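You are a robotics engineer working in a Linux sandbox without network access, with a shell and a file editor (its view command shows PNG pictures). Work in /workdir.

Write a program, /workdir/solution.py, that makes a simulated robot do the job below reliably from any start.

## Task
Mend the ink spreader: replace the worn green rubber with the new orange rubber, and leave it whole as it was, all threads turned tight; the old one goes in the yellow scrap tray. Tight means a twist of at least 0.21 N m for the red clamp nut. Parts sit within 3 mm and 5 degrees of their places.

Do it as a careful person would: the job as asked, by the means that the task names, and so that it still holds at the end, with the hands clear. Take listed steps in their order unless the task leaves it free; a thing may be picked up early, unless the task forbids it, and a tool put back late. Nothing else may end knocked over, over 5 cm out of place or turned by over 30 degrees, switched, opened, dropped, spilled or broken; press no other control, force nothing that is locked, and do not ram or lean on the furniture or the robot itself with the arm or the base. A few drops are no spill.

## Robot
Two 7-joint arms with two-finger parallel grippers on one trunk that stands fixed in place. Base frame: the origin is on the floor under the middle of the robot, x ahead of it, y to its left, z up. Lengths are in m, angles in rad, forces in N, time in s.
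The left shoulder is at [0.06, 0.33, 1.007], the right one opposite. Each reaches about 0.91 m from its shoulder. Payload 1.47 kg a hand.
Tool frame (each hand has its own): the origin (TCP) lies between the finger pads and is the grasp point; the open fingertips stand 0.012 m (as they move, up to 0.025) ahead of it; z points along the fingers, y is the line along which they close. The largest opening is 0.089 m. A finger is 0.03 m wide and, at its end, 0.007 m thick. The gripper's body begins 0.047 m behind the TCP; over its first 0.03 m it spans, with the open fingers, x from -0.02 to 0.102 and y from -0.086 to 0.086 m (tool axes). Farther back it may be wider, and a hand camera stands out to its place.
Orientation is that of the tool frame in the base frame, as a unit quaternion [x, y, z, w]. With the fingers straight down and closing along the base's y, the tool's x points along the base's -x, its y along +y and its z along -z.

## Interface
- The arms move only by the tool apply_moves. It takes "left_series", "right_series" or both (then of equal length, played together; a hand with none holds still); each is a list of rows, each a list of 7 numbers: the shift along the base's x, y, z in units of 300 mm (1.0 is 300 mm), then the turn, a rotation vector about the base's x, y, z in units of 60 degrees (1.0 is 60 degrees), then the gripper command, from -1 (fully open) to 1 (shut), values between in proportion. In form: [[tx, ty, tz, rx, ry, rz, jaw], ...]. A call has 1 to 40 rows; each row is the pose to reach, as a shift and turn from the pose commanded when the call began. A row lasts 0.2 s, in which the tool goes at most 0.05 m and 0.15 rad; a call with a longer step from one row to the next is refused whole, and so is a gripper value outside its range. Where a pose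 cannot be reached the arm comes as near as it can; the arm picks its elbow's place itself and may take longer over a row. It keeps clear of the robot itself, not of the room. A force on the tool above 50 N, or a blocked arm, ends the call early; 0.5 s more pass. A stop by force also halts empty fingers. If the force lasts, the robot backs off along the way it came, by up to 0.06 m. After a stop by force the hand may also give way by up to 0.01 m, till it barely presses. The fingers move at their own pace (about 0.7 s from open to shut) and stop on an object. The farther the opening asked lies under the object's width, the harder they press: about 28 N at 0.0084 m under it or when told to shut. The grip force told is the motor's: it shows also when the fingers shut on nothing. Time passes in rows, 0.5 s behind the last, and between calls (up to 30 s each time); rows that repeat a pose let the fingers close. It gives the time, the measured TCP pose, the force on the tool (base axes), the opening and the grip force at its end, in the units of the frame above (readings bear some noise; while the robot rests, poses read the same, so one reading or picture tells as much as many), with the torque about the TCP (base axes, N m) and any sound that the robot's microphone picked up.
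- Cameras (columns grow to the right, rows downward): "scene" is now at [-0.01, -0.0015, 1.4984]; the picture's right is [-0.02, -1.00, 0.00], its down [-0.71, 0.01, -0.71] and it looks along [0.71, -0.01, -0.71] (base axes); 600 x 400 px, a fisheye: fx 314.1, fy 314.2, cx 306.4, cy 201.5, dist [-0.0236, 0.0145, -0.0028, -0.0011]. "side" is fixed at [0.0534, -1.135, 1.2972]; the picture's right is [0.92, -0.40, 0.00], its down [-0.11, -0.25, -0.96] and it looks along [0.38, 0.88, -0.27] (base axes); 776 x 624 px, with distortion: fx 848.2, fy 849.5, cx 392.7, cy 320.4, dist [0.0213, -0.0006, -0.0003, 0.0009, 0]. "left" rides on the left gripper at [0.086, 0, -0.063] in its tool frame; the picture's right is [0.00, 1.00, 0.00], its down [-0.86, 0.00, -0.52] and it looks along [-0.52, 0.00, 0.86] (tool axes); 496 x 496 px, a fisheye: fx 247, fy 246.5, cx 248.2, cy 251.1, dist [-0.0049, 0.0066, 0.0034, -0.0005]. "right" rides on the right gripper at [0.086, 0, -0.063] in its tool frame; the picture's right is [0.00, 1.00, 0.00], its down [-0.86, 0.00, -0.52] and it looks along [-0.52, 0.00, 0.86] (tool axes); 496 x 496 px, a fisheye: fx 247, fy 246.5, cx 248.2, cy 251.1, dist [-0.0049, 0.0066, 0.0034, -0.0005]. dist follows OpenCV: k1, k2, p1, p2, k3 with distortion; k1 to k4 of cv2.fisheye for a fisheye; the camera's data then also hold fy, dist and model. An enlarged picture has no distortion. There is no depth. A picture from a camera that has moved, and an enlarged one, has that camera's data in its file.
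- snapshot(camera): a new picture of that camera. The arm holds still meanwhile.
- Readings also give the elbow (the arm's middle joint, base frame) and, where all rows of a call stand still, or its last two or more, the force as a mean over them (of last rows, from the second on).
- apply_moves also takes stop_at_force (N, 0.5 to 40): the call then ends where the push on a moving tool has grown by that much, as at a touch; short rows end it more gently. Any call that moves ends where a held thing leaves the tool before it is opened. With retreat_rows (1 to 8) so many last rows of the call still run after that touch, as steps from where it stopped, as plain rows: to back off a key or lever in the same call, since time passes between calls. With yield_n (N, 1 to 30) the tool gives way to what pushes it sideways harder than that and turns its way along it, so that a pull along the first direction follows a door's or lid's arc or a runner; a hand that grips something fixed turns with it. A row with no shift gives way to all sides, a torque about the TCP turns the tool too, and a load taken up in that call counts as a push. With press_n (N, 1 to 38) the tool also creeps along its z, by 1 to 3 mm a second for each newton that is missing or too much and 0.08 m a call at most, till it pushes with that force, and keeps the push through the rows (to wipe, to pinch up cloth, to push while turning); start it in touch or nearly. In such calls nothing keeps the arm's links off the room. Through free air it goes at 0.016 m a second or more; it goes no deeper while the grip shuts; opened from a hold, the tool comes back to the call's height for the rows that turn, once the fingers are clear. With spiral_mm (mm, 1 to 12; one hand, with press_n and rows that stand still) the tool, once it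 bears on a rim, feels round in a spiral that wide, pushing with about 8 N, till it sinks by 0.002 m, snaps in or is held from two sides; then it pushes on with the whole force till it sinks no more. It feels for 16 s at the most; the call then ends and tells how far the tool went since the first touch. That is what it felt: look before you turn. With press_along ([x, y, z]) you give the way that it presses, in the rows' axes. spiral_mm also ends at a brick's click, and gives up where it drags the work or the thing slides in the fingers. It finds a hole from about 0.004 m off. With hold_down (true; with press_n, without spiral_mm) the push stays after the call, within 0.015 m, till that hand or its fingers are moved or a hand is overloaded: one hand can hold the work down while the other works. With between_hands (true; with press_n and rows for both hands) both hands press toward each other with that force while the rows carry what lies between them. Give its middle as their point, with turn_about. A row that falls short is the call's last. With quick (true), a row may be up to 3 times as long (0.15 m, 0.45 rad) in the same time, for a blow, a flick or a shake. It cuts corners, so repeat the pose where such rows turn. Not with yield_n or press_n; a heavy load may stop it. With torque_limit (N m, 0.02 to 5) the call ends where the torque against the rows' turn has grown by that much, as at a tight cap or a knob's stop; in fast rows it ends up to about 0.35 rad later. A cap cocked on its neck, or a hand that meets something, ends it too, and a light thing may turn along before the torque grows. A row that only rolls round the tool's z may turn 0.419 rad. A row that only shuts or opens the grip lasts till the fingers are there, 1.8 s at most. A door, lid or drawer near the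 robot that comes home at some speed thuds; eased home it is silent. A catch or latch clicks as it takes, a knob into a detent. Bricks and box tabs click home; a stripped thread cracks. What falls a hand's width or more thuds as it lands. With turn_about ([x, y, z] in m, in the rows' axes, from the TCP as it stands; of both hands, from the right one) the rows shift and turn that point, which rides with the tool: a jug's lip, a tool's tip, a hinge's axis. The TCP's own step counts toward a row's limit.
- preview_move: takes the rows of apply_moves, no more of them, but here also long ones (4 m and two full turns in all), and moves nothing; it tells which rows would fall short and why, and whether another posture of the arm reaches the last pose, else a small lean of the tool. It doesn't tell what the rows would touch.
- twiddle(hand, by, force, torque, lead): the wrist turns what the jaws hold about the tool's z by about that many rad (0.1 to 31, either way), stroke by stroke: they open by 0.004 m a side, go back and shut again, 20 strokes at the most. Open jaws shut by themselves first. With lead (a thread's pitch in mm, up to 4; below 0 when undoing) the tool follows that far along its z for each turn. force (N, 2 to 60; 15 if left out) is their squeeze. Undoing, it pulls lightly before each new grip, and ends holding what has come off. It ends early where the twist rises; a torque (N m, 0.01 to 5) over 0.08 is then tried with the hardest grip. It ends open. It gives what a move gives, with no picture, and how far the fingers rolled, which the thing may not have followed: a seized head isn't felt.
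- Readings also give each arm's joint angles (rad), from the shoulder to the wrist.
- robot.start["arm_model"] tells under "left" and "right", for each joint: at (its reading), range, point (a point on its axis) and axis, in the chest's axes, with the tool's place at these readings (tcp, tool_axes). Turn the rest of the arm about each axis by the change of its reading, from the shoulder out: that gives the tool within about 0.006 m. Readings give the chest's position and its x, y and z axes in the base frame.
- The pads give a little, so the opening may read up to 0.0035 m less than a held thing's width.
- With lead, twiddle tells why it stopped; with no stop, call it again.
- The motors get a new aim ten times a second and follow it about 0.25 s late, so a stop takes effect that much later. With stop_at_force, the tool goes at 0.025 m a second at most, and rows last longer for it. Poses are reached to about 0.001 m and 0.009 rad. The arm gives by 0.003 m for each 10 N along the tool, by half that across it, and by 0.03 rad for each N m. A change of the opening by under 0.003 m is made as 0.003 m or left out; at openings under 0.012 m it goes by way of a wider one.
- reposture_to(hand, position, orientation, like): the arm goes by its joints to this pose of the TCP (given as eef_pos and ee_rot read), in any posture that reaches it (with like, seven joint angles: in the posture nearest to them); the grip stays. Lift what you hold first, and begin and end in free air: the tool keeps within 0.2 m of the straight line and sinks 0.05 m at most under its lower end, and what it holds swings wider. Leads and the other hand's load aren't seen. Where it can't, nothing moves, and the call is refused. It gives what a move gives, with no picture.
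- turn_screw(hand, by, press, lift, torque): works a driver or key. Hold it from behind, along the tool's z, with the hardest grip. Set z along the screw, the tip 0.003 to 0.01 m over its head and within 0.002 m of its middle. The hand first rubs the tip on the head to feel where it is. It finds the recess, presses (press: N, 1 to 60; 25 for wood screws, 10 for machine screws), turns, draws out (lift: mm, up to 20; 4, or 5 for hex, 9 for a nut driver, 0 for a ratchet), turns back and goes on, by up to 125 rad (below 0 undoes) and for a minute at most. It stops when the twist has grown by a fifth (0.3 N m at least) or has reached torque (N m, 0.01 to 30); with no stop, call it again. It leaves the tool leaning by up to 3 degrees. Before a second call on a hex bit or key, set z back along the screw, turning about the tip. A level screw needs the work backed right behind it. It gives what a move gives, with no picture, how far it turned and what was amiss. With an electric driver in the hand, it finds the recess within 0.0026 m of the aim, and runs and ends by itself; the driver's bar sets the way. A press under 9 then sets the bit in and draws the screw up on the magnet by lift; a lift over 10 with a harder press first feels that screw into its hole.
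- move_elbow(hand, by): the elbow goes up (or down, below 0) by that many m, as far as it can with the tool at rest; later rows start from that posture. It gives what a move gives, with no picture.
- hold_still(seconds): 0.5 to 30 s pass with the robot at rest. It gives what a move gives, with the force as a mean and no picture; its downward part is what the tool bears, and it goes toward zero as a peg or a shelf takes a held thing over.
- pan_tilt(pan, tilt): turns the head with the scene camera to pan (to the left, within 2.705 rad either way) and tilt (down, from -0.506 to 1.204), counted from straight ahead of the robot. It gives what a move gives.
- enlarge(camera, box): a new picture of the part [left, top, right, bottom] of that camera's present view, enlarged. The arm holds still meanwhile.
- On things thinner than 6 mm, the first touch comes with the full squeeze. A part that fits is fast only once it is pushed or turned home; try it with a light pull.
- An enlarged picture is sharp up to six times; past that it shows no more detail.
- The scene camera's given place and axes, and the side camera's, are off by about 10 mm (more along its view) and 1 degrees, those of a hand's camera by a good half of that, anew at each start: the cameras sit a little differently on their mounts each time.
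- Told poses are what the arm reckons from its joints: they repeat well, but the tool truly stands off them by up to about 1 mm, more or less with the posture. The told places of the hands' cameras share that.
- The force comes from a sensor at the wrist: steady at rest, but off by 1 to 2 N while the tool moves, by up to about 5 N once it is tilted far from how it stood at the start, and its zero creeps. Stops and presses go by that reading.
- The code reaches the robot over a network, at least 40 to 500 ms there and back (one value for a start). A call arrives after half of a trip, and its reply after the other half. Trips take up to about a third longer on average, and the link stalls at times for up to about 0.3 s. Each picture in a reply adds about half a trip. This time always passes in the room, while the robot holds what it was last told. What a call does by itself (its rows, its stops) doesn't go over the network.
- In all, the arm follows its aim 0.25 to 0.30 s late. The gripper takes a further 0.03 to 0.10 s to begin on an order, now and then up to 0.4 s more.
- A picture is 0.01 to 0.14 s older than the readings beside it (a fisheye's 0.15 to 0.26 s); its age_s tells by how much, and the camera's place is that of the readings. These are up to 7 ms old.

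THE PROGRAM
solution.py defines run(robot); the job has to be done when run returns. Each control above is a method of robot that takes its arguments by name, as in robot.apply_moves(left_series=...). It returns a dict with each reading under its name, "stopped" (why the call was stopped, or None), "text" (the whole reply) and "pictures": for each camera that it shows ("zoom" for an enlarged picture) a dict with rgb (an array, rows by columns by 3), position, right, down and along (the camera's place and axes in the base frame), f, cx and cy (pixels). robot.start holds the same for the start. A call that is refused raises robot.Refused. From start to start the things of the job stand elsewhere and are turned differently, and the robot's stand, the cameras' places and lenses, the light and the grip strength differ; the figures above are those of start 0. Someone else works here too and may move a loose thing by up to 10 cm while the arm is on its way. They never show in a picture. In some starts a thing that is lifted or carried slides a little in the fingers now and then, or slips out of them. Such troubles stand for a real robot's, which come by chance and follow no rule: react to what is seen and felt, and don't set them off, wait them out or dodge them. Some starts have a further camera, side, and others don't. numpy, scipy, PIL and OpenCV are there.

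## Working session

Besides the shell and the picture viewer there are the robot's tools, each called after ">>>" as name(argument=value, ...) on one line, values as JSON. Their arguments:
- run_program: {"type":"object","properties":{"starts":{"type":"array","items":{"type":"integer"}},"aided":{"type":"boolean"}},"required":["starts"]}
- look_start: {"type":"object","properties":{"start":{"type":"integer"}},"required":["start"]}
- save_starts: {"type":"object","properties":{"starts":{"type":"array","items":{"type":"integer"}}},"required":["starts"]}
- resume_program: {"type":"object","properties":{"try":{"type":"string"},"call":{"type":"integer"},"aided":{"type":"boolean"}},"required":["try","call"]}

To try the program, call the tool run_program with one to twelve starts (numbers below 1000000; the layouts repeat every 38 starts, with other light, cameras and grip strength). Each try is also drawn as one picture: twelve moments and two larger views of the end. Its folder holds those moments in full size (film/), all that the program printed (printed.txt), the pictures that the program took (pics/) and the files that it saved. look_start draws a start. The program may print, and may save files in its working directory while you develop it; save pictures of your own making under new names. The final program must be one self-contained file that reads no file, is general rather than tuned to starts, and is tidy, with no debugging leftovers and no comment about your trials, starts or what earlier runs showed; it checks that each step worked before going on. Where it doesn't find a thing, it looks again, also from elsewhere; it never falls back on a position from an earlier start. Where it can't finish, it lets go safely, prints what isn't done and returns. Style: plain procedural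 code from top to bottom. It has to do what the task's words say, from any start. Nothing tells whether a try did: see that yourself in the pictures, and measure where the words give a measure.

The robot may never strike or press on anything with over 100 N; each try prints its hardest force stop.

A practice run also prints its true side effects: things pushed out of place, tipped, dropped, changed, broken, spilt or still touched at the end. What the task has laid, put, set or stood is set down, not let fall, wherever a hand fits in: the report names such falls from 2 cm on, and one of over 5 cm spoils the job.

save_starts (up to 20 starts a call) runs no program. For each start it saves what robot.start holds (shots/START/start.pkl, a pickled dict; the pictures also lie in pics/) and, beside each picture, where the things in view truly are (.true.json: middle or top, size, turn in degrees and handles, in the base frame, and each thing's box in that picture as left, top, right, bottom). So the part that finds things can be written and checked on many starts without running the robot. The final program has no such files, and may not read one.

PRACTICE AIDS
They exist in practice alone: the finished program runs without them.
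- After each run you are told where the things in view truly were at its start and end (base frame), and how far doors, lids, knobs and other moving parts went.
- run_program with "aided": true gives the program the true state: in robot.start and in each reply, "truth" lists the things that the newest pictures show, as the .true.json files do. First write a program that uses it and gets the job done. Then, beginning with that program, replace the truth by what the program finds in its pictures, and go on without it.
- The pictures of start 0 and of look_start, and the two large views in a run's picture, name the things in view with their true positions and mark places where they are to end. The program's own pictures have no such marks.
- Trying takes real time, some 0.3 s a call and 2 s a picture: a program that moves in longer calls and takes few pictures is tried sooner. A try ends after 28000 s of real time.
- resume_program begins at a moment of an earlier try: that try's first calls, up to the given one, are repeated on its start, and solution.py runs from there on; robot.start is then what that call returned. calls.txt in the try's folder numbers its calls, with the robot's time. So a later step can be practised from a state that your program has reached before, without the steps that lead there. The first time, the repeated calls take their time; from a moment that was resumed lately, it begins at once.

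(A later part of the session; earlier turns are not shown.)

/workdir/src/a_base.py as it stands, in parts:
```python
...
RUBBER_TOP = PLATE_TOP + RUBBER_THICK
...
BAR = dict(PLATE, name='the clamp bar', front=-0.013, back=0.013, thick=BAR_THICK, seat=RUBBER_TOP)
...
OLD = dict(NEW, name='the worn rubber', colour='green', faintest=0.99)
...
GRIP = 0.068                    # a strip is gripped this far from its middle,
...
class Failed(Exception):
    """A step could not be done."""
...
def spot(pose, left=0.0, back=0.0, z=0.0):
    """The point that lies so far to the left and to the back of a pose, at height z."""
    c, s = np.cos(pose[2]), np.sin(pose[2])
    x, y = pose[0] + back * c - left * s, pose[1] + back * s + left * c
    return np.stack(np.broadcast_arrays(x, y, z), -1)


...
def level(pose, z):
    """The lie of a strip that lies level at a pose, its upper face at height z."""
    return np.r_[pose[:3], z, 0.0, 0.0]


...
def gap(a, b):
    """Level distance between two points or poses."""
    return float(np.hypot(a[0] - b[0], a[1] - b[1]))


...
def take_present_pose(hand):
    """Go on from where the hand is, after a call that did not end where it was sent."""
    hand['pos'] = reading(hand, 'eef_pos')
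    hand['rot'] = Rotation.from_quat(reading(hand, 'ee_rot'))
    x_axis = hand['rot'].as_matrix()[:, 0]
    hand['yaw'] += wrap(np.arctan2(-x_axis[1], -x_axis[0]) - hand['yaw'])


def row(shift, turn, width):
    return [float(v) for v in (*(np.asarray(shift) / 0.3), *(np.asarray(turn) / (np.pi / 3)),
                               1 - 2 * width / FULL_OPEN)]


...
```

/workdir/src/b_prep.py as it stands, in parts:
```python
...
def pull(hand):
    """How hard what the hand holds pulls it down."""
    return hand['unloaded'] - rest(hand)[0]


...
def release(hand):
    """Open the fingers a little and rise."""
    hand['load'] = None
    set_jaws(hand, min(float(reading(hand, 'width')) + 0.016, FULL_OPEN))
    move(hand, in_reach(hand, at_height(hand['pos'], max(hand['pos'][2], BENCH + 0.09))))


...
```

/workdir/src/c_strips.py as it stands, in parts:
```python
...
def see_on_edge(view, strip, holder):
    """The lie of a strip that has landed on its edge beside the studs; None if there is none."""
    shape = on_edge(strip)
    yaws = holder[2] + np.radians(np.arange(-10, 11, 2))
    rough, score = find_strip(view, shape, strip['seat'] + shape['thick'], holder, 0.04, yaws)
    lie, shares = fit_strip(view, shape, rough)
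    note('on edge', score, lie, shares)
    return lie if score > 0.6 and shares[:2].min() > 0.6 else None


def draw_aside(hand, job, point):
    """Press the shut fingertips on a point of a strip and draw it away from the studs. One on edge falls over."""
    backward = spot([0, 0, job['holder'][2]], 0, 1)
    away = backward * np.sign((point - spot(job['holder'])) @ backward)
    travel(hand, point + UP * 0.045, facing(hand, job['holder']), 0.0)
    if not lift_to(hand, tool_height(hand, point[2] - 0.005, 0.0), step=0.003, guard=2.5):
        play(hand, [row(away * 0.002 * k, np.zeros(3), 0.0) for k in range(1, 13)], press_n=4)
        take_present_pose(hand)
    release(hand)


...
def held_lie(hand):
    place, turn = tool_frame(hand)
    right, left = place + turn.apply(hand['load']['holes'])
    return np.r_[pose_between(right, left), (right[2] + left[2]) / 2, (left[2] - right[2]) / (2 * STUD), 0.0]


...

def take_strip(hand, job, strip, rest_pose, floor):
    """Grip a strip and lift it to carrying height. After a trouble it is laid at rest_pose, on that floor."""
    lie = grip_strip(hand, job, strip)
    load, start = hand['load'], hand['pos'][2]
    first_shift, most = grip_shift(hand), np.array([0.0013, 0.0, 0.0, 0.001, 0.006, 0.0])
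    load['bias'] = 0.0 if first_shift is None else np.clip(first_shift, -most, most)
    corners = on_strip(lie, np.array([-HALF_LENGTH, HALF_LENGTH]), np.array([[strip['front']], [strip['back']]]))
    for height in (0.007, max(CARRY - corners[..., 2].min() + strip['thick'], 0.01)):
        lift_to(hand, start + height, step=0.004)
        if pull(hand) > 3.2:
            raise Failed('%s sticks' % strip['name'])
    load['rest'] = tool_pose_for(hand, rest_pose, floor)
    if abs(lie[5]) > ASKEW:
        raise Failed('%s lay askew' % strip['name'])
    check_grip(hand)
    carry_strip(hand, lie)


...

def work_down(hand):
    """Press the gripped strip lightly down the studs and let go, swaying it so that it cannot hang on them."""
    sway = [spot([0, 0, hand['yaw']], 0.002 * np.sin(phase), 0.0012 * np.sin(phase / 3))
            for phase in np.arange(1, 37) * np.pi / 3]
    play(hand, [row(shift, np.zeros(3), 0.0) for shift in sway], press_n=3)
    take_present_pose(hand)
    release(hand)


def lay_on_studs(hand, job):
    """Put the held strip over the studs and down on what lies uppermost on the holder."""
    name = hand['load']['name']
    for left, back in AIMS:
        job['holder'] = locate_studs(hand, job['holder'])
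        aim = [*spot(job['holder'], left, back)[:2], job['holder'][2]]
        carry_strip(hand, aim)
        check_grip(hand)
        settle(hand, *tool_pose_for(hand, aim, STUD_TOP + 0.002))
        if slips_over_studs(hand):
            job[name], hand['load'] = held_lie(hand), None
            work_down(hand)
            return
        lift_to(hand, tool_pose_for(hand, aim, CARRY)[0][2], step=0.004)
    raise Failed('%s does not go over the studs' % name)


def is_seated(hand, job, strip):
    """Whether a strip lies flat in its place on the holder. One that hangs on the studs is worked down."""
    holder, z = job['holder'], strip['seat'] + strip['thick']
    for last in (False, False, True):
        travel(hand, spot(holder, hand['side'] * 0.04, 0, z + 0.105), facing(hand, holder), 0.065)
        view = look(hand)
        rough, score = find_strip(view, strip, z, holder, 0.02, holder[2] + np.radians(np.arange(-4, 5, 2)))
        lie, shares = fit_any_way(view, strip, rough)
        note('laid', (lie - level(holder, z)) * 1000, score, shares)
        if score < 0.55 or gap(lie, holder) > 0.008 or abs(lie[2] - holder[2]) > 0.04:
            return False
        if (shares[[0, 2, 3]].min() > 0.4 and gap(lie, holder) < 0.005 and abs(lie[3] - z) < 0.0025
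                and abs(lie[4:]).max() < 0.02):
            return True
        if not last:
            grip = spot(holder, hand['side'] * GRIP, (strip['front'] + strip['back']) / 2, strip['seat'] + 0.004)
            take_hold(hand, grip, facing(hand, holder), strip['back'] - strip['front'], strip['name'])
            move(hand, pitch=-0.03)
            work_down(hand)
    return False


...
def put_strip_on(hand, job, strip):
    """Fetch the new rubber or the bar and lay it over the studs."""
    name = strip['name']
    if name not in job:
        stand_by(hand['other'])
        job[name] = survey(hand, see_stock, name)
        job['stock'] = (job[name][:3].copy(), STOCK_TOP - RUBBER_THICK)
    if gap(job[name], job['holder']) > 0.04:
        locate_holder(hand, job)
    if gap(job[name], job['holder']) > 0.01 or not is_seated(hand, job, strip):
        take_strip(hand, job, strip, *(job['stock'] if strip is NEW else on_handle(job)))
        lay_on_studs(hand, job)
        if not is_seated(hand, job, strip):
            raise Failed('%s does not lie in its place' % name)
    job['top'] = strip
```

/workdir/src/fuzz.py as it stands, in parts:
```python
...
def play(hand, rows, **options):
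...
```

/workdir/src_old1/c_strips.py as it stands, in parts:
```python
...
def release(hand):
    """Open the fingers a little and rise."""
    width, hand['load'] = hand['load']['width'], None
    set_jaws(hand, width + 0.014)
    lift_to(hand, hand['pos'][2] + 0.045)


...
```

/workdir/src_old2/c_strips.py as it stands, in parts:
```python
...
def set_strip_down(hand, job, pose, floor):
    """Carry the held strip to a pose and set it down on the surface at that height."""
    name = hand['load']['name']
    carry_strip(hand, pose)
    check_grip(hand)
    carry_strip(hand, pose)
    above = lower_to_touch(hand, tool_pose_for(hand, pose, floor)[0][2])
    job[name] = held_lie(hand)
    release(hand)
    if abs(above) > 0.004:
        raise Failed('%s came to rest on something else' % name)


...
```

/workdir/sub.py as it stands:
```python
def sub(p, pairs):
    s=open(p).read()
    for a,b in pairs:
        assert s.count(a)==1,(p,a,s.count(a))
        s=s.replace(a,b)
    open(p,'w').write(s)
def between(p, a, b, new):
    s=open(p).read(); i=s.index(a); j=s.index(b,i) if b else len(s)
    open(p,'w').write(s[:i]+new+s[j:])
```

```bash
cd /workdir; echo == 820; n=$(grep -n 'FUZZ drop the new' runs/032_start820/log.txt | cut -d: -f1); tail -n +$n runs/032_start820/log.txt | grep -E '^##|truth:' | cut -c1-170 | head -50; echo; grep -h 'on edge' runs/032*/log.txt runs/027*/log.txt| awk '{print $4}' | sort -n | uniq -c | awk '{printf "%s ",$2}'
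```

```text
== 820
## FUZZ drop the new rubber 0.1836
## PRINT Trouble: the new rubber slipped from the fingers.
      truth: new [0.544, 0.182, 0.87] -95/6
## holder [ 0.4835 -0.0799 -0.0349] 0.8682 [ 0.4836 -0.0797 -0.0393] [1.     0.9583 1.     1.     0.2917 0.5833]
## see the new rubber 0.8173 [ 0.5532  0.1822 -0.0865  0.8737  0.0845 -0.    ] [0.9861 0.9722 0.9167 1.     1.     1.    ]
      truth: new [0.544, 0.181, 0.87] -95/5
## grip [ 0.0339  0.0515  2.1343  0.2705 -0.0842  0.1207] [0.8056 0.7222 0.8611    nan 1.        nan]
      truth: new [0.544, 0.182, 0.908] -95/6
## grip [-0.937  -0.0031  1.648   1.0756  7.6729  0.0142] [0.7917 0.6944 0.9722    nan 0.9583    nan]
      truth: new [0.533, -0.083, 0.897] -93/3
## stud [-0.4  0.1  0. ] 0.5933
      truth: new [0.53, -0.133, 0.897] -93/3
      truth: new [0.531, -0.133, 0.897] -93/3
## stud [-0.8  0.   0. ] 0.5796
## studs apart 0.1441
      truth: new [0.474, -0.081, 0.897] -93/3
## grip [-0.7634  0.0746 -0.1043  0.5139 46.602   0.0353] [0.8333 0.7917 1.        nan 0.7083    nan]
## push -0.2000 0.0648
## push -0.1000 0.0500
## push 0.1000 0.0224
      truth: holder [0.519, -0.087, 0.868] -93/0; new [0.474, -0.085, 0.862] -93/0; bar [0.543, -0.087, 0.876] -93/0
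## laid [ 0.9998 -5.0789 -1.4277  0.0328 -3.8317 -0.0439] 0.8510 [0.9861 1.     0.9722 1.     0.7083 0.2917]
      truth: holder [0.518, -0.087, 0.868] -92/0; new [0.472, -0.085, 0.862] -92/0; bar [0.542, -0.087, 0.876] -92/0
## laid [-0.696  -5.3095  4.7228 -0.0012 -2.657  -0.0205] 0.8480 [0.9861 1.     0.9444 1.     0.7917 0.2083]
      truth: holder [0.518, -0.087, 0.868] -93/0; new [0.473, -0.086, 0.862] -93/0; bar [0.542, -0.088, 0.876] -93/0
## laid [-0.3215 -5.5243 -0.3824  0.075  -2.6714 -0.039 ] 0.8563 [0.9861 0.9722 1.     1.     0.6667 0.125 ]
## PRINT Trouble: the new rubber does not lie in its place.
## laid [-0.3059 -5.5591 -0.1535  0.0288 -0.9624 -0.0366] 0.8575 [0.9861 0.9583 1.     1.     0.75   0.0833]
      truth: holder [0.518, -0.088, 0.868] -93/0; new [0.473, -0.085, 0.862] -93/0; bar [0.542, -0.089, 0.876] -93/0
## laid [ 0.5733 -4.9803 -2.5581  0.2653 -0.1377 -0.0574] 0.8377 [1.     1.     0.9444 1.     0.4583 0.5   ]
      truth: new [0.473, -0.084, 0.862] -93/0
## laid [-0.4211 -4.1894  0.6813  0.6459 -0.6039 -0.0509] 0.8358 [1.     0.9861 0.9722 1.     0.7083 0.5833]
## STEP put the clamp bar on 325 652.4000
## holder [ 0.483  -0.0856 -0.0349] 0.8835 [ 0.4825 -0.0837 -0.0417] [0.9722 0.9583 1.     1.     0.625  0.5   ]
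## see the clamp bar 0.8949 [ 0.5428 -0.0873 -0.0438  0.8801 -0.0005 -0.    ] [1.     1.     1.     1.     0.7917 1.    ]
## grip [ 0.5324  0.2231 -2.8312 -0.143   0.2514 -0.0063] [0.7917 0.7361 1.        nan 1.        nan]
      truth: bar [0.542, -0.087, 0.898] -93/0
## grip [-0.4184  0.0943 -3.7771  0.6103  3.0865 -0.0078] [0.7917 0.75   1.        nan 0.9167    nan]
      truth: bar [0.531, -0.085, 0.898] -93/0
## stud [-0.4 -0.6  0. ] 0.7092
      truth: bar [0.529, -0.136, 0.898] -93/0
## stud [-0.6 -1.1  0. ] 0.8019
## studs apart 0.1445
## FUZZ drop the clamp bar 0.2280
## PRINT Trouble: the clamp bar slipped from the fingers.
      truth: bar [0.519, -0.124, 0.877] -92/1
## holder [ 0.4805 -0.0846 -0.0349] 0.6491 [ 0.4826 -0.0835 -0.0409] [0.9861 0.9444 1.     1.     0.5833 0.5417]
## see the clamp bar 0.8942 [ 0.5202 -0.1235 -0.037   0.8806 -0.0046  0.    ] [0.8611 0.9722 1.     1.     1.     1.    ]
      truth: bar [0.52, -0.124, 0.877] -92/1
## grip [  1.1378   0.2013  -1.7459  -0.0293 -18.1762   0.0145] [0.7917 0.7639 1.        nan 1.        nan]

0.7174 0.7178 0.7185 0.7250 0.7272 0.7279 0.7288 0.7289 0.7302 0.7305 0.7308 0.7319 0.7336 0.7338 0.7342 0.7355 0.7374 0.7386 0.7391 0.7395 0.7407 0.7408 0.7419 0.7424 0.7433 0.7436 0.7443 0.7445 0.7450 0.7453 0.7456 0.7469 0.7470 0.7473 0.7480 0.7481 0.7485 0.7521 0.7548 0.7572 0.7584 0.7969 0.8013 0.8533 0.8646 0.8658 0.8684 0.8711 0.8728 0.8777 0.8799 0.8817 
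```

```bash
cd /workdir; grep -A1 '## calib' runs/032_start812/log.txt; grep -h '## laid' runs/02*/log.txt runs/03*/log.txt | sed 's/[][]/ /g' | awk '{g=sqrt($3*$3+$4*$4); if (g>2.5 || $6>2 || $6<-2 || $7>15 || $7<-15) print}' | cut -c1-150 | head -40; grep -h '## laid' runs/02*/log.txt runs/03*/log.txt | wc -l
```

```text
## calib 12 [ -1.9572   1.7258  -1.7233   8.3422   0.8927  -0.6213  -1.1864 506.1126
 -98.4466  25.6212] 0.4155 0.2055
--
## calib 12 [ -0.9918   0.9635 -14.9251   7.4777 -17.9006  -6.5634  -0.5788 507.3339
 -99.5645  27.7529] 2.2557 0.8303
--
## calib 12 [  0.665   -0.1376 -16.0501   8.0262  -7.4241  -3.8481   0.7889 506.5114
 -98.5517  26.1014] 0.4139 0.2007
## laid  18.587  17.7494  8.6157 -0.9673 -0.5119  0.4558  0.9722 0.625  0.0556 0.6944 0.5    0.5417 
## laid   0.4059  2.6218  6.6125  0.0235 -0.4243  0.8445  1.     1.     1.     1.     0.7083 0.625  
## laid   21.5181 -10.0761   3.1547   1.5993   0.4653  0.3949  1.     0.5    0.5    1.     0.5417 0.4583 
## laid  -0.4531 -3.5761  7.1241 -0.0313 -1.2671  0.8319  1.     1.     1.     1.     0.7917 0.5833 
## laid     16.1315    20.8088    23.8474   -21.6119   180.1309 -1466.2244  0.4403  0.9583 1.     0.3333 0.6944 0.9583 0.8333 
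## laid    0.9813   1.5025   2.1208  -0.0599 -20.5925   0.0049  0.8512  0.9444 0.4861 0.6111 1.     0.2083 0.625  
## laid    1.4665   1.9183  -6.4247  -0.0325 -17.7052   0.0003  0.8481  0.8611 0.6389 0.8611 1.     0.2083 0.75   
## laid   0.9998 -5.0789 -1.4277  0.0328 -3.8317 -0.0439  0.8510  0.9861 1.     0.9722 1.     0.7083 0.2917 
## laid  -0.696  -5.3095  4.7228 -0.0012 -2.657  -0.0205  0.8480  0.9861 1.     0.9444 1.     0.7917 0.2083 
## laid  -0.3215 -5.5243 -0.3824  0.075  -2.6714 -0.039   0.8563  0.9861 0.9722 1.     1.     0.6667 0.125  
## laid  -0.3059 -5.5591 -0.1535  0.0288 -0.9624 -0.0366  0.8575  0.9861 0.9583 1.     1.     0.75   0.0833 
## laid   0.5733 -4.9803 -2.5581  0.2653 -0.1377 -0.0574  0.8377  1.     1.     0.9444 1.     0.4583 0.5    
## laid  -0.4211 -4.1894  0.6813  0.6459 -0.6039 -0.0509  0.8358  1.     0.9861 0.9722 1.     0.7083 0.5833 
## laid   0.102   2.528   1.4277 -0.11   -3.6156 -0.0598  0.8379  1.     1.     1.     1.     0.9167 0.6667 
124
```

```bash
cd /workdir; python3 - <<'E'
from sub import *
sub('src/c_strips.py',[
("    return lie if score > 0.6 and shares[:2].min() > 0.6 else None\n",
 "    if score > 0.6 and shares[:2].min() > 0.6:\n        return lie\n    return rough if score > 0.72 and strip is not BAR else None\n"),
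("point[2] - 0.005, 0.0), step=0.003, guard=2.5):\n        play(hand, [row(away * 0.002 * k, np.zeros(3), 0.0) for k in range(1, 13)], press_n=4)",
 "point[2] - 0.016, 0.0), step=0.003, guard=2.5):\n        play(hand, [row(away * 0.002 * k, np.zeros(3), 0.0) for k in range(1, 17)], press_n=4)"),
("""        if pull(hand) > 3.2:
            raise Failed('%s sticks' % strip['name'])
""","""        if pull(hand) > 3.2:
            work_down(hand)
            raise Failed('%s jams on the studs' % strip['name'])
"""),
("""    play(hand, [row(shift, np.zeros(3), 0.0) for shift in sway], press_n=3)
""","""    hand['load'] = None
    play(hand, [row(shift, np.zeros(3), 0.0) for shift in sway], press_n=3)
"""),
("job[name], hand['load'] = held_lie(hand), None","job[name] = held_lie(hand)"),
("gap(lie, holder) > 0.008 or abs(lie[2] - holder[2]) > 0.04:","gap(lie, holder) > 0.012 or abs(lie[2] - holder[2]) > 0.06:"),
("""        if (shares[[0, 2, 3]].min() > 0.4 and gap(lie, holder) < 0.005 and abs(lie[3] - z) < 0.0025
                and abs(lie[4:]).max() < 0.02):
""","""        if shares[[0, 2, 3]].min() > 0.4 and abs(lie[3] - z) < 0.0025 and abs(lie[4:]).max() < 0.02:
"""),
("    if gap(job[name], job['holder']) > 0.01 or not is_seated","    if gap(job[name], job['holder']) > 0.012 or not is_seated"),
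])
# move work_down before take_strip
s=open('src/c_strips.py').read()
i=s.index('def work_down'); j=s.index('def lay_on_studs')
w=s[i:j]; s=s[:i]+s[j:]
k=s.index('def take_strip'); s=s[:k]+w+s[k:]
open('src/c_strips.py','w').write(s)
E
cat > src/x7.py <<'E'

def extra(left, right, job):
    for h in (left, right):
        h['reply'] = h['robot'].start; h['load'] = None
    take_present_pose(left); left['pitch'] = 0.0
    right['yaw'] = -np.pi / 2; take_present_pose(right); right['pitch'] = 0.0
    job[OLD['name']] = level([*(right['pos'][:2] - spot([0, 0, job['holder'][2]], -GRIP, -0.009)[:2]), job['holder'][2]], RUBBER_TOP)
    release(right)
_put_strip_on = put_strip_on
class SystemExit_(Exception): pass
def put_strip_on(hand, job, strip): raise SystemExit_()
_attempt = attempt
def attempt(*a):
    try: return _attempt(*a)
    except SystemExit_: return False
E
grep -A1 'FUZZ drop the worn' runs/032_start8{16,19,22}/log.txt | cut -c1-150; ./build.py dev 032_start822 9 src/x7.py
```

```text
runs/032_start816/log.txt:## FUZZ drop the worn rubber 0.0051
runs/032_start816/log.txt-208 apply carry_strip<move_strip<scrap_old_rubber r t=358.1 p=[0.4888, -0.0685, 0.9194] yaw=-81.5 pit=0.2 F=[0.2, 0.2, 0.1] 
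--
runs/032_start819/log.txt:## FUZZ drop the worn rubber 0.0300
runs/032_start819/log.txt-241 apply carry_strip<move_strip<scrap_old_rubber r t=433.3 p=[0.5833, -0.1511, 0.9202] yaw=-89.7 pit=0.0 F=[-1.3, 0.8, 1.1]
--
runs/032_start822/log.txt:## FUZZ drop the worn rubber 0.1119
runs/032_start822/log.txt-222 apply carry_strip<move_strip<scrap_old_rubber r t=476.0 p=[0.5762, -0.0053, 0.9199] yaw=-86.6 pit=-0.5 F=[-1.6, -0.5, -0
unused: ['_put_strip_on']
1549 solution.py
```

```bash
cd /workdir; FUZZ="FUZZ_SEED, FUZZ_STOP, FUZZ_D, FUZZ_W = 1, True, (0.02, 0.11), {'the worn rubber': 0.8, 'the new rubber': 0.8, 'the clamp bar': 0.7}" ./build.py dev
```

```text
unused: []
1554 solution.py
```

>>> run_program(starts=[816,819,822,824,825,826,827,828,829,830,831,832], aided=true)

```text
start 816: the program ran to its end; ended at 531 s after 336 calls; force stops 0; side effects: none; picture: runs/033_start816/film.png
truly, at the start (base frame, m): spreader holder middle [0.526, 0.007, 0.868], turned -82.0 degrees; new orange rubber middle [0.51, 0.287, 0.87], turned -103.0 degrees; clamp bar middle [0.49, 0.002, 0.871], turned -82.0 degrees; red clamp nut middle [0.48, 0.073, 0.881], turned -82.0 degrees; red clamp nut middle [0.5, -0.069, 0.881], turned -82.0 degrees; worn green rubber middle [0.481, 0.001, 0.862], turned -82.0 degrees; scrap top [0.481, -0.28, 0.854], turned -89.0 degrees; yellow scrap tray middle [0.481, -0.28, 0.862], turned -89.0 degrees; rubber stock board middle [0.51, 0.287, 0.858], turned -103.0 degrees
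truly, at the end (base frame, m): spreader holder middle [0.524, 0.003, 0.868], turned -82.0 degrees; new orange rubber middle [0.478, -0.003, 0.862], turned -82.0 degrees; clamp bar middle [0.488, -0.003, 0.871], turned -82.0 degrees; red clamp nut middle [0.537, 0.094, 0.856], turned -159.0 degrees; red clamp nut middle [0.561, -0.075, 0.856], turned -40.0 degrees; worn green rubber middle [0.48, -0.283, 0.858], turned -90.0 degrees; scrap top [0.481, -0.28, 0.854], turned -89.0 degrees; yellow scrap tray middle [0.481, -0.28, 0.862], turned -89.0 degrees; rubber stock board middle [0.51, 0.287, 0.858], turned -103.0 degrees; first near wing screw middle [0.338, -0.646, 0.875], turned to 0.0 degrees (shut 0.0, open 180.0); front panel of the first station middle [0.577, -0.632, 0.85], its own corners [[0.538, -0.475, 0.85], [0.534, -0.775, 0.85], [0.64, -0.799, 0.85], [0.652, -0.481, 0.85]], 100% lying open; first near register stop middle [0.342, -0.646, 0.843], slid to 0.0 (shut -0.04, open 0.04); small squeegee middle [0.687, 0.62, 0.884], turned -90.0 degrees; middle panel of the first station middle [0.739, -0.647, 0.85], its own corners [[0.7, -0.492, 0.85], [0.697, -0.79, 0.85], [0.801, -0.81, 0.85], [0.814, -0.5, 0.85]], 100% lying open
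truly, parts that move: first near wing screw turns from 0 (shut) to 180 (open) degrees: 0 at the start, 0 to 0 on the way, 0 at the end; first near register stop slides from -40 (shut) to 40 (open) mm: 0 at the start, 0 to 0 on the way, 0 at the end
Trouble: the worn rubber slipped from the fingers.
Trouble: the clamp bar slipped from the fingers.
Not done: put the left nut on; put the right nut on; tighten the nuts; slide the spreader back; see that the spreader is whole.

start 819: the program ran to its end; ended at 1513 s after 715 calls; force stops 1, the hardest at 50 N; side effects: none; picture: runs/033_start819/film.png
truly, at the start (base frame, m): spreader holder middle [0.705, -0.053, 0.868], turned -58.0 degrees; new orange rubber middle [0.662, 0.23, 0.87], turned -95.0 degrees; clamp bar middle [0.673, -0.072, 0.871], turned -58.0 degrees; red clamp nut middle [0.636, -0.011, 0.881], turned -58.0 degrees; red clamp nut middle [0.711, -0.134, 0.881], turned -58.0 degrees; worn green rubber middle [0.666, -0.077, 0.862], turned -58.0 degrees; scrap top [0.66, -0.341, 0.854], turned -90.0 degrees; yellow scrap tray middle [0.66, -0.341, 0.862], turned -90.0 degrees; rubber stock board middle [0.662, 0.23, 0.858], turned -95.0 degrees
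truly, at the end (base frame, m): spreader holder middle [0.631, -0.074, 0.868], turned -95.0 degrees; new orange rubber middle [0.662, 0.23, 0.87], turned -95.0 degrees; clamp bar middle [0.655, -0.076, 0.876], turned -94.0 degrees; red clamp nut middle [0.653, 0.01, 0.856], turned -173.0 degrees; red clamp nut middle [0.649, -0.16, 0.856], turned -33.0 degrees; worn green rubber middle [0.539, -0.083, 0.854], turned -90.0 degrees; scrap top [0.66, -0.341, 0.854], turned -90.0 degrees; yellow scrap tray middle [0.66, -0.341, 0.862], turned -90.0 degrees; rubber stock board middle [0.662, 0.23, 0.858], turned -95.0 degrees; first near wing screw middle [0.488, -0.696, 0.875], turned to 0.0 degrees (shut 0.0, open 180.0); first near register stop middle [0.492, -0.696, 0.843], slid to 0.0 (shut -0.04, open 0.04)
truly, parts that move: first near register stop slides from -40 (shut) to 40 (open) mm: 0 at the start, 0 to 0 on the way, 0 at the end; first near wing screw turns from 0 (shut) to 180 (open) degrees: 0 at the start, 0 to 0 on the way, 0 at the end
Trouble: the clamp bar slipped from the fingers.
Trouble: the worn rubber slipped from the fingers.
Trouble: the fingers did not get round the worn rubber.
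Trouble: the fingers did not get round the worn rubber.
Trouble: the fingers did not get round the worn rubber.
Trouble: the fingers did not get round the worn rubber.
Trouble: the fingers did not get round the worn rubber.
Trouble: the fingers did not get round the worn rubber.
Trouble: the fingers did not get round the worn rubber.
Trouble: the fingers did not get round the worn rubber.
Trouble: the fingers did not get round the worn rubber.
Not done: put the worn rubber in the scrap tray; put the new rubber on; put the clamp bar on; put the left nut on; put the right nut on; tighten the nuts; slide the spreader back; see that the spreader is whole.

start 822: the program ran to its end; ended at 884 s after 419 calls; force stops 0; side effects: none; picture: runs/033_start822/film.png
truly, at the start (base frame, m): spreader holder middle [0.726, 0.09, 0.868], turned -97.0 degrees; new orange rubber middle [0.643, 0.372, 0.87], turned -93.0 degrees; clamp bar middle [0.69, 0.095, 0.871], turned -97.0 degrees; red clamp nut middle [0.698, 0.166, 0.881], turned -97.0 degrees; red clamp nut middle [0.681, 0.023, 0.881], turned -97.0 degrees; worn green rubber middle [0.681, 0.096, 0.862], turned -97.0 degrees; scrap top [0.631, -0.186, 0.854], turned -88.0 degrees; rubber stock board middle [0.643, 0.372, 0.858], turned -93.0 degrees; yellow scrap tray middle [0.631, -0.186, 0.862], turned -88.0 degrees
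truly, at the end (base frame, m): spreader holder middle [0.614, 0.096, 0.868], turned -92.0 degrees; new orange rubber middle [0.569, 0.098, 0.862], turned -92.0 degrees; clamp bar middle [0.577, 0.098, 0.871], turned -92.0 degrees; red clamp nut middle [0.636, 0.181, 0.856], turned 157.0 degrees; red clamp nut middle [0.637, 0.011, 0.856], turned -67.0 degrees; worn green rubber middle [0.63, -0.188, 0.858], turned -88.0 degrees; scrap top [0.632, -0.186, 0.854], turned -88.0 degrees; first near wing screw middle [0.488, -0.546, 0.875], turned to 0.0 degrees (shut 0.0, open 180.0); first near register stop middle [0.492, -0.546, 0.843], slid to 0.0 (shut -0.04, open 0.04); rubber stock board middle [0.643, 0.372, 0.858], turned -93.0 degrees; yellow scrap tray middle [0.632, -0.186, 0.862], turned -88.0 degrees; front panel of the first station middle [0.727, -0.532, 0.85], its own corners [[0.688, -0.375, 0.85], [0.684, -0.675, 0.85], [0.79, -0.699, 0.85], [0.802, -0.381, 0.85]], 100% lying open
truly, parts that move: first near wing screw turns from 0 (shut) to 180 (open) degrees: 0 at the start, 0 to 0 on the way, 0 at the end; first near register stop slides from -40 (shut) to 40 (open) mm: 0 at the start, 0 to 0 on the way, 0 at the end
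Trouble: the worn rubber slipped from the fingers.
Trouble: the worn rubber lay askew.
Trouble: the clamp bar slipped from the fingers.
Not done: put the left nut on; put the right nut on; tighten the nuts; slide the spreader back; see that the spreader is whole.

start 824: the program ran to its end; ended at 607 s after 377 calls; force stops 0; side effects: none; picture: runs/033_start824/film.png
truly, at the start (base frame, m): spreader holder middle [0.623, -0.061, 0.868], turned -107.0 degrees; new orange rubber middle [0.593, 0.231, 0.87], turned -97.0 degrees; clamp bar middle [0.588, -0.051, 0.871], turned -107.0 degrees; red clamp nut middle [0.609, 0.018, 0.881], turned -107.0 degrees; red clamp nut middle [0.568, -0.12, 0.881], turned -107.0 degrees; worn green rubber middle [0.58, -0.048, 0.862], turned -107.0 degrees; scrap top [0.603, -0.343, 0.854], turned -84.0 degrees; rubber stock board middle [0.593, 0.231, 0.858], turned -97.0 degrees; yellow scrap tray middle [0.603, -0.343, 0.862], turned -84.0 degrees
truly, at the end (base frame, m): spreader holder middle [0.623, -0.053, 0.868], turned -88.0 degrees; new orange rubber middle [0.578, -0.053, 0.862], turned -88.0 degrees; clamp bar middle [0.587, -0.054, 0.871], turned -88.0 degrees; red clamp nut middle [0.647, 0.036, 0.856], turned -177.0 degrees; red clamp nut middle [0.653, -0.133, 0.856], turned -45.0 degrees; worn green rubber middle [0.604, -0.344, 0.858], turned -82.0 degrees; scrap top [0.603, -0.343, 0.854], turned -84.0 degrees; yellow scrap tray middle [0.603, -0.343, 0.862], turned -84.0 degrees; rubber stock board middle [0.593, 0.231, 0.858], turned -97.0 degrees; first near wing screw middle [0.438, -0.696, 0.875], turned to 0.0 degrees (shut 0.0, open 180.0); first near register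 stop middle [0.443, -0.696, 0.843], slid to 0.0 (shut -0.04, open 0.04); small squeegee middle [0.787, 0.57, 0.884], turned -90.0 degrees; front panel of the first station middle [0.677, -0.682, 0.85], its own corners [[0.638, -0.524, 0.85], [0.634, -0.825, 0.85], [0.74, -0.849, 0.85], [0.752, -0.53, 0.85]], 100% lying open
truly, parts that move: first near wing screw turns from 0 (shut) to 180 (open) degrees: 0 at the start, 0 to 0 on the way, 0 at the end; first near register stop slides from -40 (shut) to 40 (open) mm: 0 at the start, 0 to 0 on the way, 0 at the end
Trouble: the new rubber slipped from the fingers.
Trouble: the clamp bar slipped from the fingers.
Not done: put the left nut on; put the right nut on; tighten the nuts; slide the spreader back; see that the spreader is whole.

start 825: the program ran to its end; ended at 938 s after 540 calls; force stops 0; side effects: none; picture: runs/033_start825/film.png
truly, at the start (base frame, m): spreader holder middle [0.671, 0.004, 0.868], turned -88.0 degrees; new orange rubber middle [0.655, 0.272, 0.87], turned -94.0 degrees; clamp bar middle [0.634, 0.003, 0.871], turned -88.0 degrees; red clamp nut middle [0.632, 0.075, 0.881], turned -88.0 degrees; red clamp nut middle [0.636, -0.069, 0.881], turned -88.0 degrees; worn green rubber middle [0.625, 0.003, 0.862], turned -88.0 degrees; scrap top [0.667, -0.285, 0.854], turned -90.0 degrees; rubber stock board middle [0.655, 0.272, 0.858], turned -94.0 degrees
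truly, at the end (base frame, m): spreader holder middle [0.662, -0.094, 0.868], turned -14.0 degrees; new orange rubber middle [0.657, 0.271, 0.87], turned -95.0 degrees; clamp bar middle [0.668, -0.07, 0.876], turned -17.0 degrees; red clamp nut middle [0.68, 0.081, 0.856], turned 167.0 degrees; red clamp nut middle [0.724, -0.113, 0.856], turned -58.0 degrees; worn green rubber middle [0.671, -0.313, 0.858], turned 88.0 degrees; scrap top [0.672, -0.313, 0.854], turned -92.0 degrees; yellow scrap tray middle [0.672, -0.313, 0.862], turned -92.0 degrees; rubber stock board middle [0.657, 0.272, 0.858], turned -95.0 degrees; first near wing screw middle [0.488, -0.646, 0.875], turned to 0.0 degrees (shut 0.0, open 180.0); first near register stop middle [0.492, -0.646, 0.843], slid to 0.0 (shut -0.04, open 0.04); front panel of the first station middle [0.727, -0.632, 0.85], its own corners [[0.688, -0.475, 0.85], [0.684, -0.775, 0.85], [0.79, -0.799, 0.85], [0.802, -0.481, 0.85]], 100% lying open
truly, parts that move: first near wing screw turns from 0 (shut) to 180 (open) degrees: 0 at the start, 0 to 0 on the way, 0 at the end; first near register stop slides from -40 (shut) to 40 (open) mm: 0 at the start, 0 to 0 on the way, 0 at the end
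Trouble: the clamp bar slipped from the fingers.
Trouble: the worn rubber slipped from the fingers.
Trouble: the new rubber slipped from the fingers.
Trouble: a stud is not to be seen.
Trouble: the new rubber does not sit square in the fingers.
Trouble: the left hand cannot get to its place.
Trouble: the new rubber slipped from the fingers.
Trouble: the left hand cannot get to its place.
Trouble: the left hand cannot get to its place.
Trouble: the left hand cannot get to its place.
Trouble: the left hand cannot get to its place.
Trouble: the left hand cannot get to its place.
Not done: put the new rubber on; put the clamp bar on; put the left nut on; put the right nut on; tighten the nuts; slide the spreader back; see that the spreader is whole.

start 826: the program ran to its end; ended at 586 s after 373 calls; force stops 0; side effects: none; picture: runs/033_start826/film.png
truly, at the start (base frame, m): spreader holder middle [0.639, 0.0, 0.868], turned -74.0 degrees; new orange rubber middle [0.616, 0.274, 0.87], turned -99.0 degrees; clamp bar middle [0.604, -0.01, 0.871], turned -74.0 degrees; red clamp nut middle [0.585, 0.059, 0.881], turned -74.0 degrees; red clamp nut middle [0.623, -0.079, 0.881], turned -74.0 degrees; worn green rubber middle [0.595, -0.012, 0.862], turned -74.0 degrees; scrap top [0.599, -0.301, 0.854], turned -87.0 degrees; yellow scrap tray middle [0.599, -0.301, 0.862], turned -87.0 degrees; rubber stock board middle [0.616, 0.274, 0.858], turned -99.0 degrees
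truly, at the end (base frame, m): spreader holder middle [0.634, -0.004, 0.868], turned -77.0 degrees; new orange rubber middle [0.59, -0.014, 0.862], turned -77.0 degrees; clamp bar middle [0.598, -0.012, 0.871], turned -77.0 degrees; red clamp nut middle [0.639, 0.087, 0.856], turned -153.0 degrees; red clamp nut middle [0.685, -0.076, 0.856], turned -16.0 degrees; worn green rubber middle [0.599, -0.3, 0.858], turned -88.0 degrees; scrap top [0.599, -0.301, 0.854], turned -87.0 degrees; yellow scrap tray middle [0.599, -0.301, 0.862], turned -87.0 degrees; rubber stock board middle [0.617, 0.273, 0.858], turned -99.0 degrees; first near wing screw middle [0.438, -0.646, 0.875], turned to 0.0 degrees (shut 0.0, open 180.0); first near register stop middle [0.442, -0.646, 0.843], slid to 0.0 (shut -0.04, open 0.04); front panel of the first station middle [0.677, -0.632, 0.85], its own corners [[0.638, -0.475, 0.85], [0.634, -0.775, 0.85], [0.74, -0.799, 0.85], [0.752, -0.481, 0.85]], 100% lying open
truly, parts that move: first near wing screw turns from 0 (shut) to 180 (open) degrees: 0 at the start, 0 to 0 on the way, 0 at the end; first near register stop slides from -40 (shut) to 40 (open) mm: 0 at the start, 0 to 0 on the way, 0 at the end
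Trouble: the clamp bar slipped from the fingers.
Trouble: the worn rubber slipped from the fingers.
Trouble: the new rubber slipped from the fingers.
Trouble: the clamp bar slipped from the fingers.
Not done: put the left nut on; put the right nut on; tighten the nuts; slide the spreader back; see that the spreader is whole.

start 827: the program ran to its end; ended at 932 s after 435 calls; force stops 0; side effects: none; picture: runs/033_start827/film.png
truly, at the start (base frame, m): spreader holder middle [0.459, 0.06, 0.868], turned -86.0 degrees; new orange rubber middle [0.516, 0.332, 0.87], turned -90.0 degrees; clamp bar middle [0.423, 0.057, 0.871], turned -86.0 degrees; red clamp nut middle [0.418, 0.129, 0.881], turned -86.0 degrees; red clamp nut middle [0.428, -0.015, 0.881], turned -86.0 degrees; worn green rubber middle [0.414, 0.056, 0.862], turned -86.0 degrees; scrap top [0.487, -0.24, 0.854], turned -98.0 degrees; yellow scrap tray middle [0.487, -0.24, 0.862], turned -98.0 degrees; rubber stock board middle [0.516, 0.332, 0.858], turned -90.0 degrees
truly, at the end (base frame, m): spreader holder middle [0.453, 0.057, 0.868], turned -91.0 degrees; new orange rubber middle [0.408, 0.057, 0.862], turned -90.0 degrees; clamp bar middle [0.417, 0.058, 0.871], turned -90.0 degrees; red clamp nut middle [0.477, 0.145, 0.856], turned -162.0 degrees; red clamp nut middle [0.489, -0.023, 0.856], turned -62.0 degrees; worn green rubber middle [0.491, -0.244, 0.858], turned -97.0 degrees; scrap top [0.489, -0.24, 0.854], turned -98.0 degrees; rubber stock board middle [0.517, 0.332, 0.858], turned -91.0 degrees; yellow scrap tray middle [0.489, -0.24, 0.862], turned -98.0 degrees; first near wing screw middle [0.338, -0.596, 0.875], turned to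 0.0 degrees (shut 0.0, open 180.0); first near register stop middle [0.343, -0.596, 0.843], slid to 0.0 (shut -0.04, open 0.04); front panel of the first station middle [0.577, -0.582, 0.85], its own corners [[0.538, -0.424, 0.85], [0.534, -0.725, 0.85], [0.64, -0.749, 0.85], [0.652, -0.43, 0.85]], 100% lying open; middle panel of the first station middle [0.74, -0.597, 0.85], its own corners [[0.7, -0.441, 0.85], [0.697, -0.74, 0.85], [0.801, -0.76, 0.85], [0.814, -0.45, 0.85]], 100% lying open; small squeegee middle [0.687, 0.67, 0.884], turned -90.0 degrees
truly, parts that move: first near wing screw turns from 0 (shut) to 180 (open) degrees: 0 at the start, 0 to 0 on the way, 0 at the end; first near register stop slides from -40 (shut) to 40 (open) mm: 0 at the start, 0 to 0 on the way, 0 at the end
Trouble: the clamp bar slipped from the fingers.
Trouble: the worn rubber slipped from the fingers.
Trouble: the worn rubber cannot be measured.
Trouble: the worn rubber does not sit square in the fingers.
Trouble: the new rubber slipped from the fingers.
Trouble: the clamp bar slipped from the fingers.
Not done: put the left nut on; put the right nut on; tighten the nuts; slide the spreader back; see that the spreader is whole.

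start 828: the program ran to its end; ended at 3747 s after 605 calls; force stops 0; side effects: none; picture: runs/033_start828/film.png
truly, at the start (base frame, m): spreader holder middle [0.531, -0.014, 0.868], turned -82.0 degrees; new orange rubber middle [0.537, 0.284, 0.87], turned -85.0 degrees; clamp bar middle [0.495, -0.019, 0.871], turned -82.0 degrees; red clamp nut middle [0.485, 0.052, 0.881], turned -82.0 degrees; red clamp nut middle [0.505, -0.09, 0.881], turned -82.0 degrees; worn green rubber middle [0.486, -0.02, 0.862], turned -82.0 degrees; scrap top [0.57, -0.295, 0.854], turned -90.0 degrees; rubber stock board middle [0.537, 0.284, 0.858], turned -85.0 degrees; yellow scrap tray middle [0.57, -0.295, 0.862], turned -90.0 degrees
truly, at the end (base frame, m): spreader holder middle [0.532, -0.012, 0.868], turned -82.0 degrees; new orange rubber middle [0.537, 0.284, 0.87], turned -85.0 degrees; clamp bar middle [0.555, -0.007, 0.876], turned -82.0 degrees; red clamp nut middle [0.543, 0.075, 0.856], turned -160.0 degrees; red clamp nut middle [0.567, -0.093, 0.856], turned -42.0 degrees; worn green rubber middle [0.476, -0.035, 0.872], turned -79.0 degrees; scrap top [0.57, -0.295, 0.854], turned -90.0 degrees; rubber stock board middle [0.537, 0.284, 0.858], turned -85.0 degrees; yellow scrap tray middle [0.57, -0.295, 0.862], turned -90.0 degrees; first near wing screw middle [0.388, -0.646, 0.875], turned to 0.0 degrees (shut 0.0, open 180.0); first near register stop middle [0.392, -0.646, 0.843], slid to 0.0 (shut -0.04, open 0.04); front panel of the first station middle [0.627, -0.632, 0.85], its own corners [[0.588, -0.475, 0.85], [0.584, -0.775, 0.85], [0.69, -0.799, 0.85], [0.702, -0.481, 0.85]], 100% lying open; small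 squeegee middle [0.737, 0.62, 0.884], turned -90.0 degrees
truly, parts that move: first near wing screw turns from 0 (shut) to 180 (open) degrees: 0 at the start, 0 to 0 on the way, 0 at the end; first near register stop slides from -40 (shut) to 40 (open) mm: 0 at the start, 0 to 0 on the way, 0 at the end
Trouble: the clamp bar slipped from the fingers.
Trouble: the worn rubber slipped from the fingers.
Trouble: the worn rubber cannot be measured.
Trouble: the worn rubber cannot be measured.
Trouble: the worn rubber cannot be measured.
Trouble: the worn rubber cannot be measured.
Trouble: the worn rubber cannot be measured.
Trouble: the worn rubber is not to be seen.
Trouble: the worn rubber cannot be measured.
Trouble: the worn rubber is not to be seen.
Trouble: the worn rubber cannot be measured.
Not done: put the worn rubber in the scrap tray; put the new rubber on; put the clamp bar on; put the left nut on; put the right nut on; tighten the nuts; slide the spreader back; see that the spreader is whole.

start 829: the program ran to its end; ended at 658 s after 358 calls; force stops 0; side effects: none; picture: runs/033_start829/film.png
truly, at the start (base frame, m): spreader holder middle [0.592, -0.001, 0.868], turned -67.0 degrees; new orange rubber middle [0.533, 0.279, 0.87], turned -87.0 degrees; clamp bar middle [0.558, -0.015, 0.871], turned -67.0 degrees; red clamp nut middle [0.53, 0.051, 0.881], turned -67.0 degrees; red clamp nut middle [0.586, -0.082, 0.881], turned -67.0 degrees; worn green rubber middle [0.55, -0.019, 0.862], turned -67.0 degrees; scrap top [0.539, -0.295, 0.854], turned -94.0 degrees; yellow scrap tray middle [0.539, -0.295, 0.862], turned -94.0 degrees; rubber stock board middle [0.533, 0.279, 0.858], turned -87.0 degrees
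truly, at the end (base frame, m): spreader holder middle [0.589, -0.002, 0.868], turned -66.0 degrees; new orange rubber middle [0.547, -0.021, 0.862], turned -66.0 degrees; clamp bar middle [0.555, -0.016, 0.871], turned -66.0 degrees; red clamp nut middle [0.58, 0.087, 0.856], turned -134.0 degrees; red clamp nut middle [0.647, -0.069, 0.856], turned -2.0 degrees; worn green rubber middle [0.539, -0.299, 0.858], turned -95.0 degrees; scrap top [0.54, -0.295, 0.854], turned -95.0 degrees; yellow scrap tray middle [0.54, -0.295, 0.862], turned -95.0 degrees; rubber stock board middle [0.533, 0.279, 0.858], turned -87.0 degrees; first near wing screw middle [0.388, -0.646, 0.875], turned to 0.0 degrees (shut 0.0, open 180.0); first near register stop middle [0.392, -0.646, 0.843], slid to 0.0 (shut -0.04, open 0.04); front panel of the first station middle [0.627, -0.632, 0.85], its own corners [[0.588, -0.475, 0.85], [0.584, -0.775, 0.85], [0.69, -0.799, 0.85], [0.702, -0.481, 0.85]], 100% lying open; small squeegee middle [0.737, 0.62, 0.884], turned -90.0 degrees
truly, parts that move: first near wing screw turns from 0 (shut) to 180 (open) degrees: 0 at the start, 0 to 0 on the way, 0 at the end; first near register stop slides from -40 (shut) to 40 (open) mm: 0 at the start, 0 to 0 on the way, 0 at the end
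Trouble: the worn rubber slipped from the fingers.
Trouble: the new rubber slipped from the fingers.
Trouble: the clamp bar slipped from the fingers.
Not done: put the left nut on; put the right nut on; tighten the nuts; slide the spreader back; see that the spreader is whole.

start 830: the program ran to its end; ended at 813 s after 483 calls; force stops 0; side effects: none; picture: runs/033_start830/film.png
truly, at the start (base frame, m): spreader holder middle [0.628, -0.08, 0.868], turned -92.0 degrees; new orange rubber middle [0.669, 0.218, 0.87], turned -88.0 degrees; clamp bar middle [0.592, -0.079, 0.871], turned -92.0 degrees; red clamp nut middle [0.595, -0.007, 0.881], turned -92.0 degrees; red clamp nut middle [0.589, -0.151, 0.881], turned -92.0 degrees; worn green rubber middle [0.583, -0.078, 0.862], turned -92.0 degrees; scrap top [0.652, -0.35, 0.854], turned -90.0 degrees; rubber stock board middle [0.669, 0.218, 0.858], turned -88.0 degrees
truly, at the end (base frame, m): spreader holder middle [0.623, -0.079, 0.868], turned -90.0 degrees; new orange rubber middle [0.578, -0.08, 0.862], turned -90.0 degrees; clamp bar middle [0.587, -0.079, 0.871], turned -90.0 degrees; red clamp nut middle [0.648, 0.008, 0.856], turned -176.0 degrees; red clamp nut middle [0.648, -0.163, 0.856], turned -44.0 degrees; worn green rubber middle [0.65, -0.352, 0.858], turned -91.0 degrees; scrap top [0.652, -0.35, 0.854], turned -90.0 degrees; yellow scrap tray middle [0.652, -0.35, 0.862], turned -90.0 degrees; rubber stock board middle [0.669, 0.218, 0.858], turned -88.0 degrees; first near wing screw middle [0.488, -0.696, 0.875], turned to 0.0 degrees (shut 0.0, open 180.0); first near register stop middle [0.492, -0.696, 0.843], slid to 0.0 (shut -0.04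, open 0.04)
truly, parts that move: first near wing screw turns from 0 (shut) to 180 (open) degrees: 0 at the start, 0 to 0 on the way, 0 at the end; first near register stop slides from -40 (shut) to 40 (open) mm: 0 at the start, 0 to 0 on the way, 0 at the end
Trouble: the clamp bar slipped from the fingers.
Trouble: the worn rubber slipped from the fingers.
Trouble: the worn rubber lay askew.
Trouble: the new rubber slipped from the fingers.
Not done: put the left nut on; put the right nut on; tighten the nuts; slide the spreader back; see that the spreader is whole.

start 831: the program ran to its end; ended at 884 s after 496 calls; force stops 0; side effects: none; picture: runs/033_start831/film.png
truly, at the start (base frame, m): spreader holder middle [0.527, 0.096, 0.868], turned -95.0 degrees; new orange rubber middle [0.547, 0.376, 0.87], turned -86.0 degrees; clamp bar middle [0.491, 0.099, 0.871], turned -95.0 degrees; red clamp nut middle [0.497, 0.171, 0.881], turned -95.0 degrees; red clamp nut middle [0.485, 0.028, 0.881], turned -95.0 degrees; worn green rubber middle [0.482, 0.1, 0.862], turned -95.0 degrees; scrap top [0.558, -0.195, 0.854], turned -88.0 degrees; yellow scrap tray middle [0.558, -0.195, 0.862], turned -88.0 degrees; rubber stock board middle [0.547, 0.376, 0.858], turned -86.0 degrees
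truly, at the end (base frame, m): spreader holder middle [0.528, 0.096, 0.868], turned -93.0 degrees; new orange rubber middle [0.483, 0.099, 0.862], turned -93.0 degrees; clamp bar middle [0.492, 0.098, 0.871], turned -93.0 degrees; red clamp nut middle [0.56, 0.175, 0.856], turned 159.0 degrees; red clamp nut middle [0.543, 0.007, 0.856], turned -76.0 degrees; worn green rubber middle [0.557, -0.198, 0.858], turned -88.0 degrees; scrap top [0.558, -0.195, 0.854], turned -88.0 degrees; rubber stock board middle [0.547, 0.376, 0.858], turned -86.0 degrees; first near wing screw middle [0.388, -0.546, 0.875], turned to 0.0 degrees (shut 0.0, open 180.0); first near register stop middle [0.392, -0.546, 0.843], slid to 0.0 (shut -0.04, open 0.04); yellow scrap tray middle [0.558, -0.195, 0.862], turned -88.0 degrees; front panel of the first station middle [0.627, -0.532, 0.85], its own corners [[0.588, -0.375, 0.85], [0.584, -0.675, 0.85], [0.69, -0.699, 0.85], [0.702, -0.381, 0.85]], 100% lying open; middle panel of the first station middle [0.789, -0.547, 0.85], its own corners [[0.75, -0.392, 0.85], [0.747, -0.69, 0.85], [0.851, -0.71, 0.85], [0.864, -0.4, 0.85]], 100% lying open
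truly, parts that move: first near wing screw turns from 0 (shut) to 180 (open) degrees: 0 at the start, 0 to 0 on the way, 0 at the end; first near register stop slides from -40 (shut) to 40 (open) mm: 0 at the start, 0 to 0 on the way, 0 at the end
Trouble: the worn rubber slipped from the fingers.
Trouble: the fingers did not get round the worn rubber.
Trouble: the fingers did not get round the worn rubber.
Trouble: the fingers did not get round the worn rubber.
Not done: put the left nut on; put the right nut on; tighten the nuts; slide the spreader back; see that the spreader is whole.

start 832: the program ran to its end; ended at 1790 s after 432 calls; force stops 0; side effects: none; picture: runs/033_start832/film.png
truly, at the start (base frame, m): spreader holder middle [0.552, 0.001, 0.868], turned -50.0 degrees; new orange rubber middle [0.504, 0.28, 0.87], turned -84.0 degrees; clamp bar middle [0.524, -0.022, 0.871], turned -50.0 degrees; red clamp nut middle [0.478, 0.033, 0.881], turned -50.0 degrees; red clamp nut middle [0.57, -0.078, 0.881], turned -50.0 degrees; worn green rubber middle [0.517, -0.028, 0.862], turned -50.0 degrees; scrap top [0.503, -0.288, 0.854], turned -94.0 degrees; yellow scrap tray middle [0.503, -0.288, 0.862], turned -94.0 degrees; rubber stock board middle [0.504, 0.28, 0.858], turned -84.0 degrees
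truly, at the end (base frame, m): spreader holder middle [0.55, 0.003, 0.868], turned -49.0 degrees; new orange rubber middle [0.504, 0.28, 0.87], turned -84.0 degrees; clamp bar middle [0.568, 0.019, 0.876], turned -49.0 degrees; red clamp nut middle [0.516, 0.082, 0.856], turned -94.0 degrees; red clamp nut middle [0.626, -0.047, 0.856], turned 19.0 degrees; worn green rubber middle [0.511, -0.039, 0.872], turned -49.0 degrees; scrap top [0.503, -0.288, 0.854], turned -94.0 degrees; yellow scrap tray middle [0.503, -0.288, 0.862], turned -94.0 degrees; rubber stock board middle [0.504, 0.28, 0.858], turned -84.0 degrees; first near wing screw middle [0.338, -0.646, 0.875], turned to 0.0 degrees (shut 0.0, open 180.0); front panel of the first station middle [0.577, -0.632, 0.85], its own corners [[0.538, -0.475, 0.85], [0.534, -0.775, 0.85], [0.64, -0.799, 0.85], [0.652, -0.481, 0.85]], 100% lying open; first near register stop middle [0.342, -0.646, 0.843], slid to 0.0 (shut -0.04, open 0.04); small squeegee middle [0.687, 0.62, 0.884], turned -90.0 degrees; middle panel of the first station middle [0.739, -0.647, 0.85], its own corners [[0.7, -0.492, 0.85], [0.697, -0.79, 0.85], [0.801, -0.81, 0.85], [0.814, -0.5, 0.85]], 100% lying open
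truly, parts that move: first near wing screw turns from 0 (shut) to 180 (open) degrees: 0 at the start, 0 to 0 on the way, 0 at the end; first near register stop slides from -40 (shut) to 40 (open) mm: 0 at the start, 0 to 0 on the way, 0 at the end
Trouble: the worn rubber slipped from the fingers.
Trouble: the worn rubber cannot be measured.
Trouble: the worn rubber cannot be measured.
Trouble: the worn rubber cannot be measured.
Trouble: the worn rubber cannot be measured.
Trouble: the worn rubber cannot be measured.
Trouble: the worn rubber is not to be seen.
Trouble: the worn rubber cannot be measured.
Trouble: the worn rubber cannot be measured.
Trouble: the worn rubber cannot be measured.
Not done: put the worn rubber in the scrap tray; put the new rubber on; put the clamp bar on; put the left nut on; put the right nut on; tighten the nuts; slide the spreader back; see that the spreader is whole.
```

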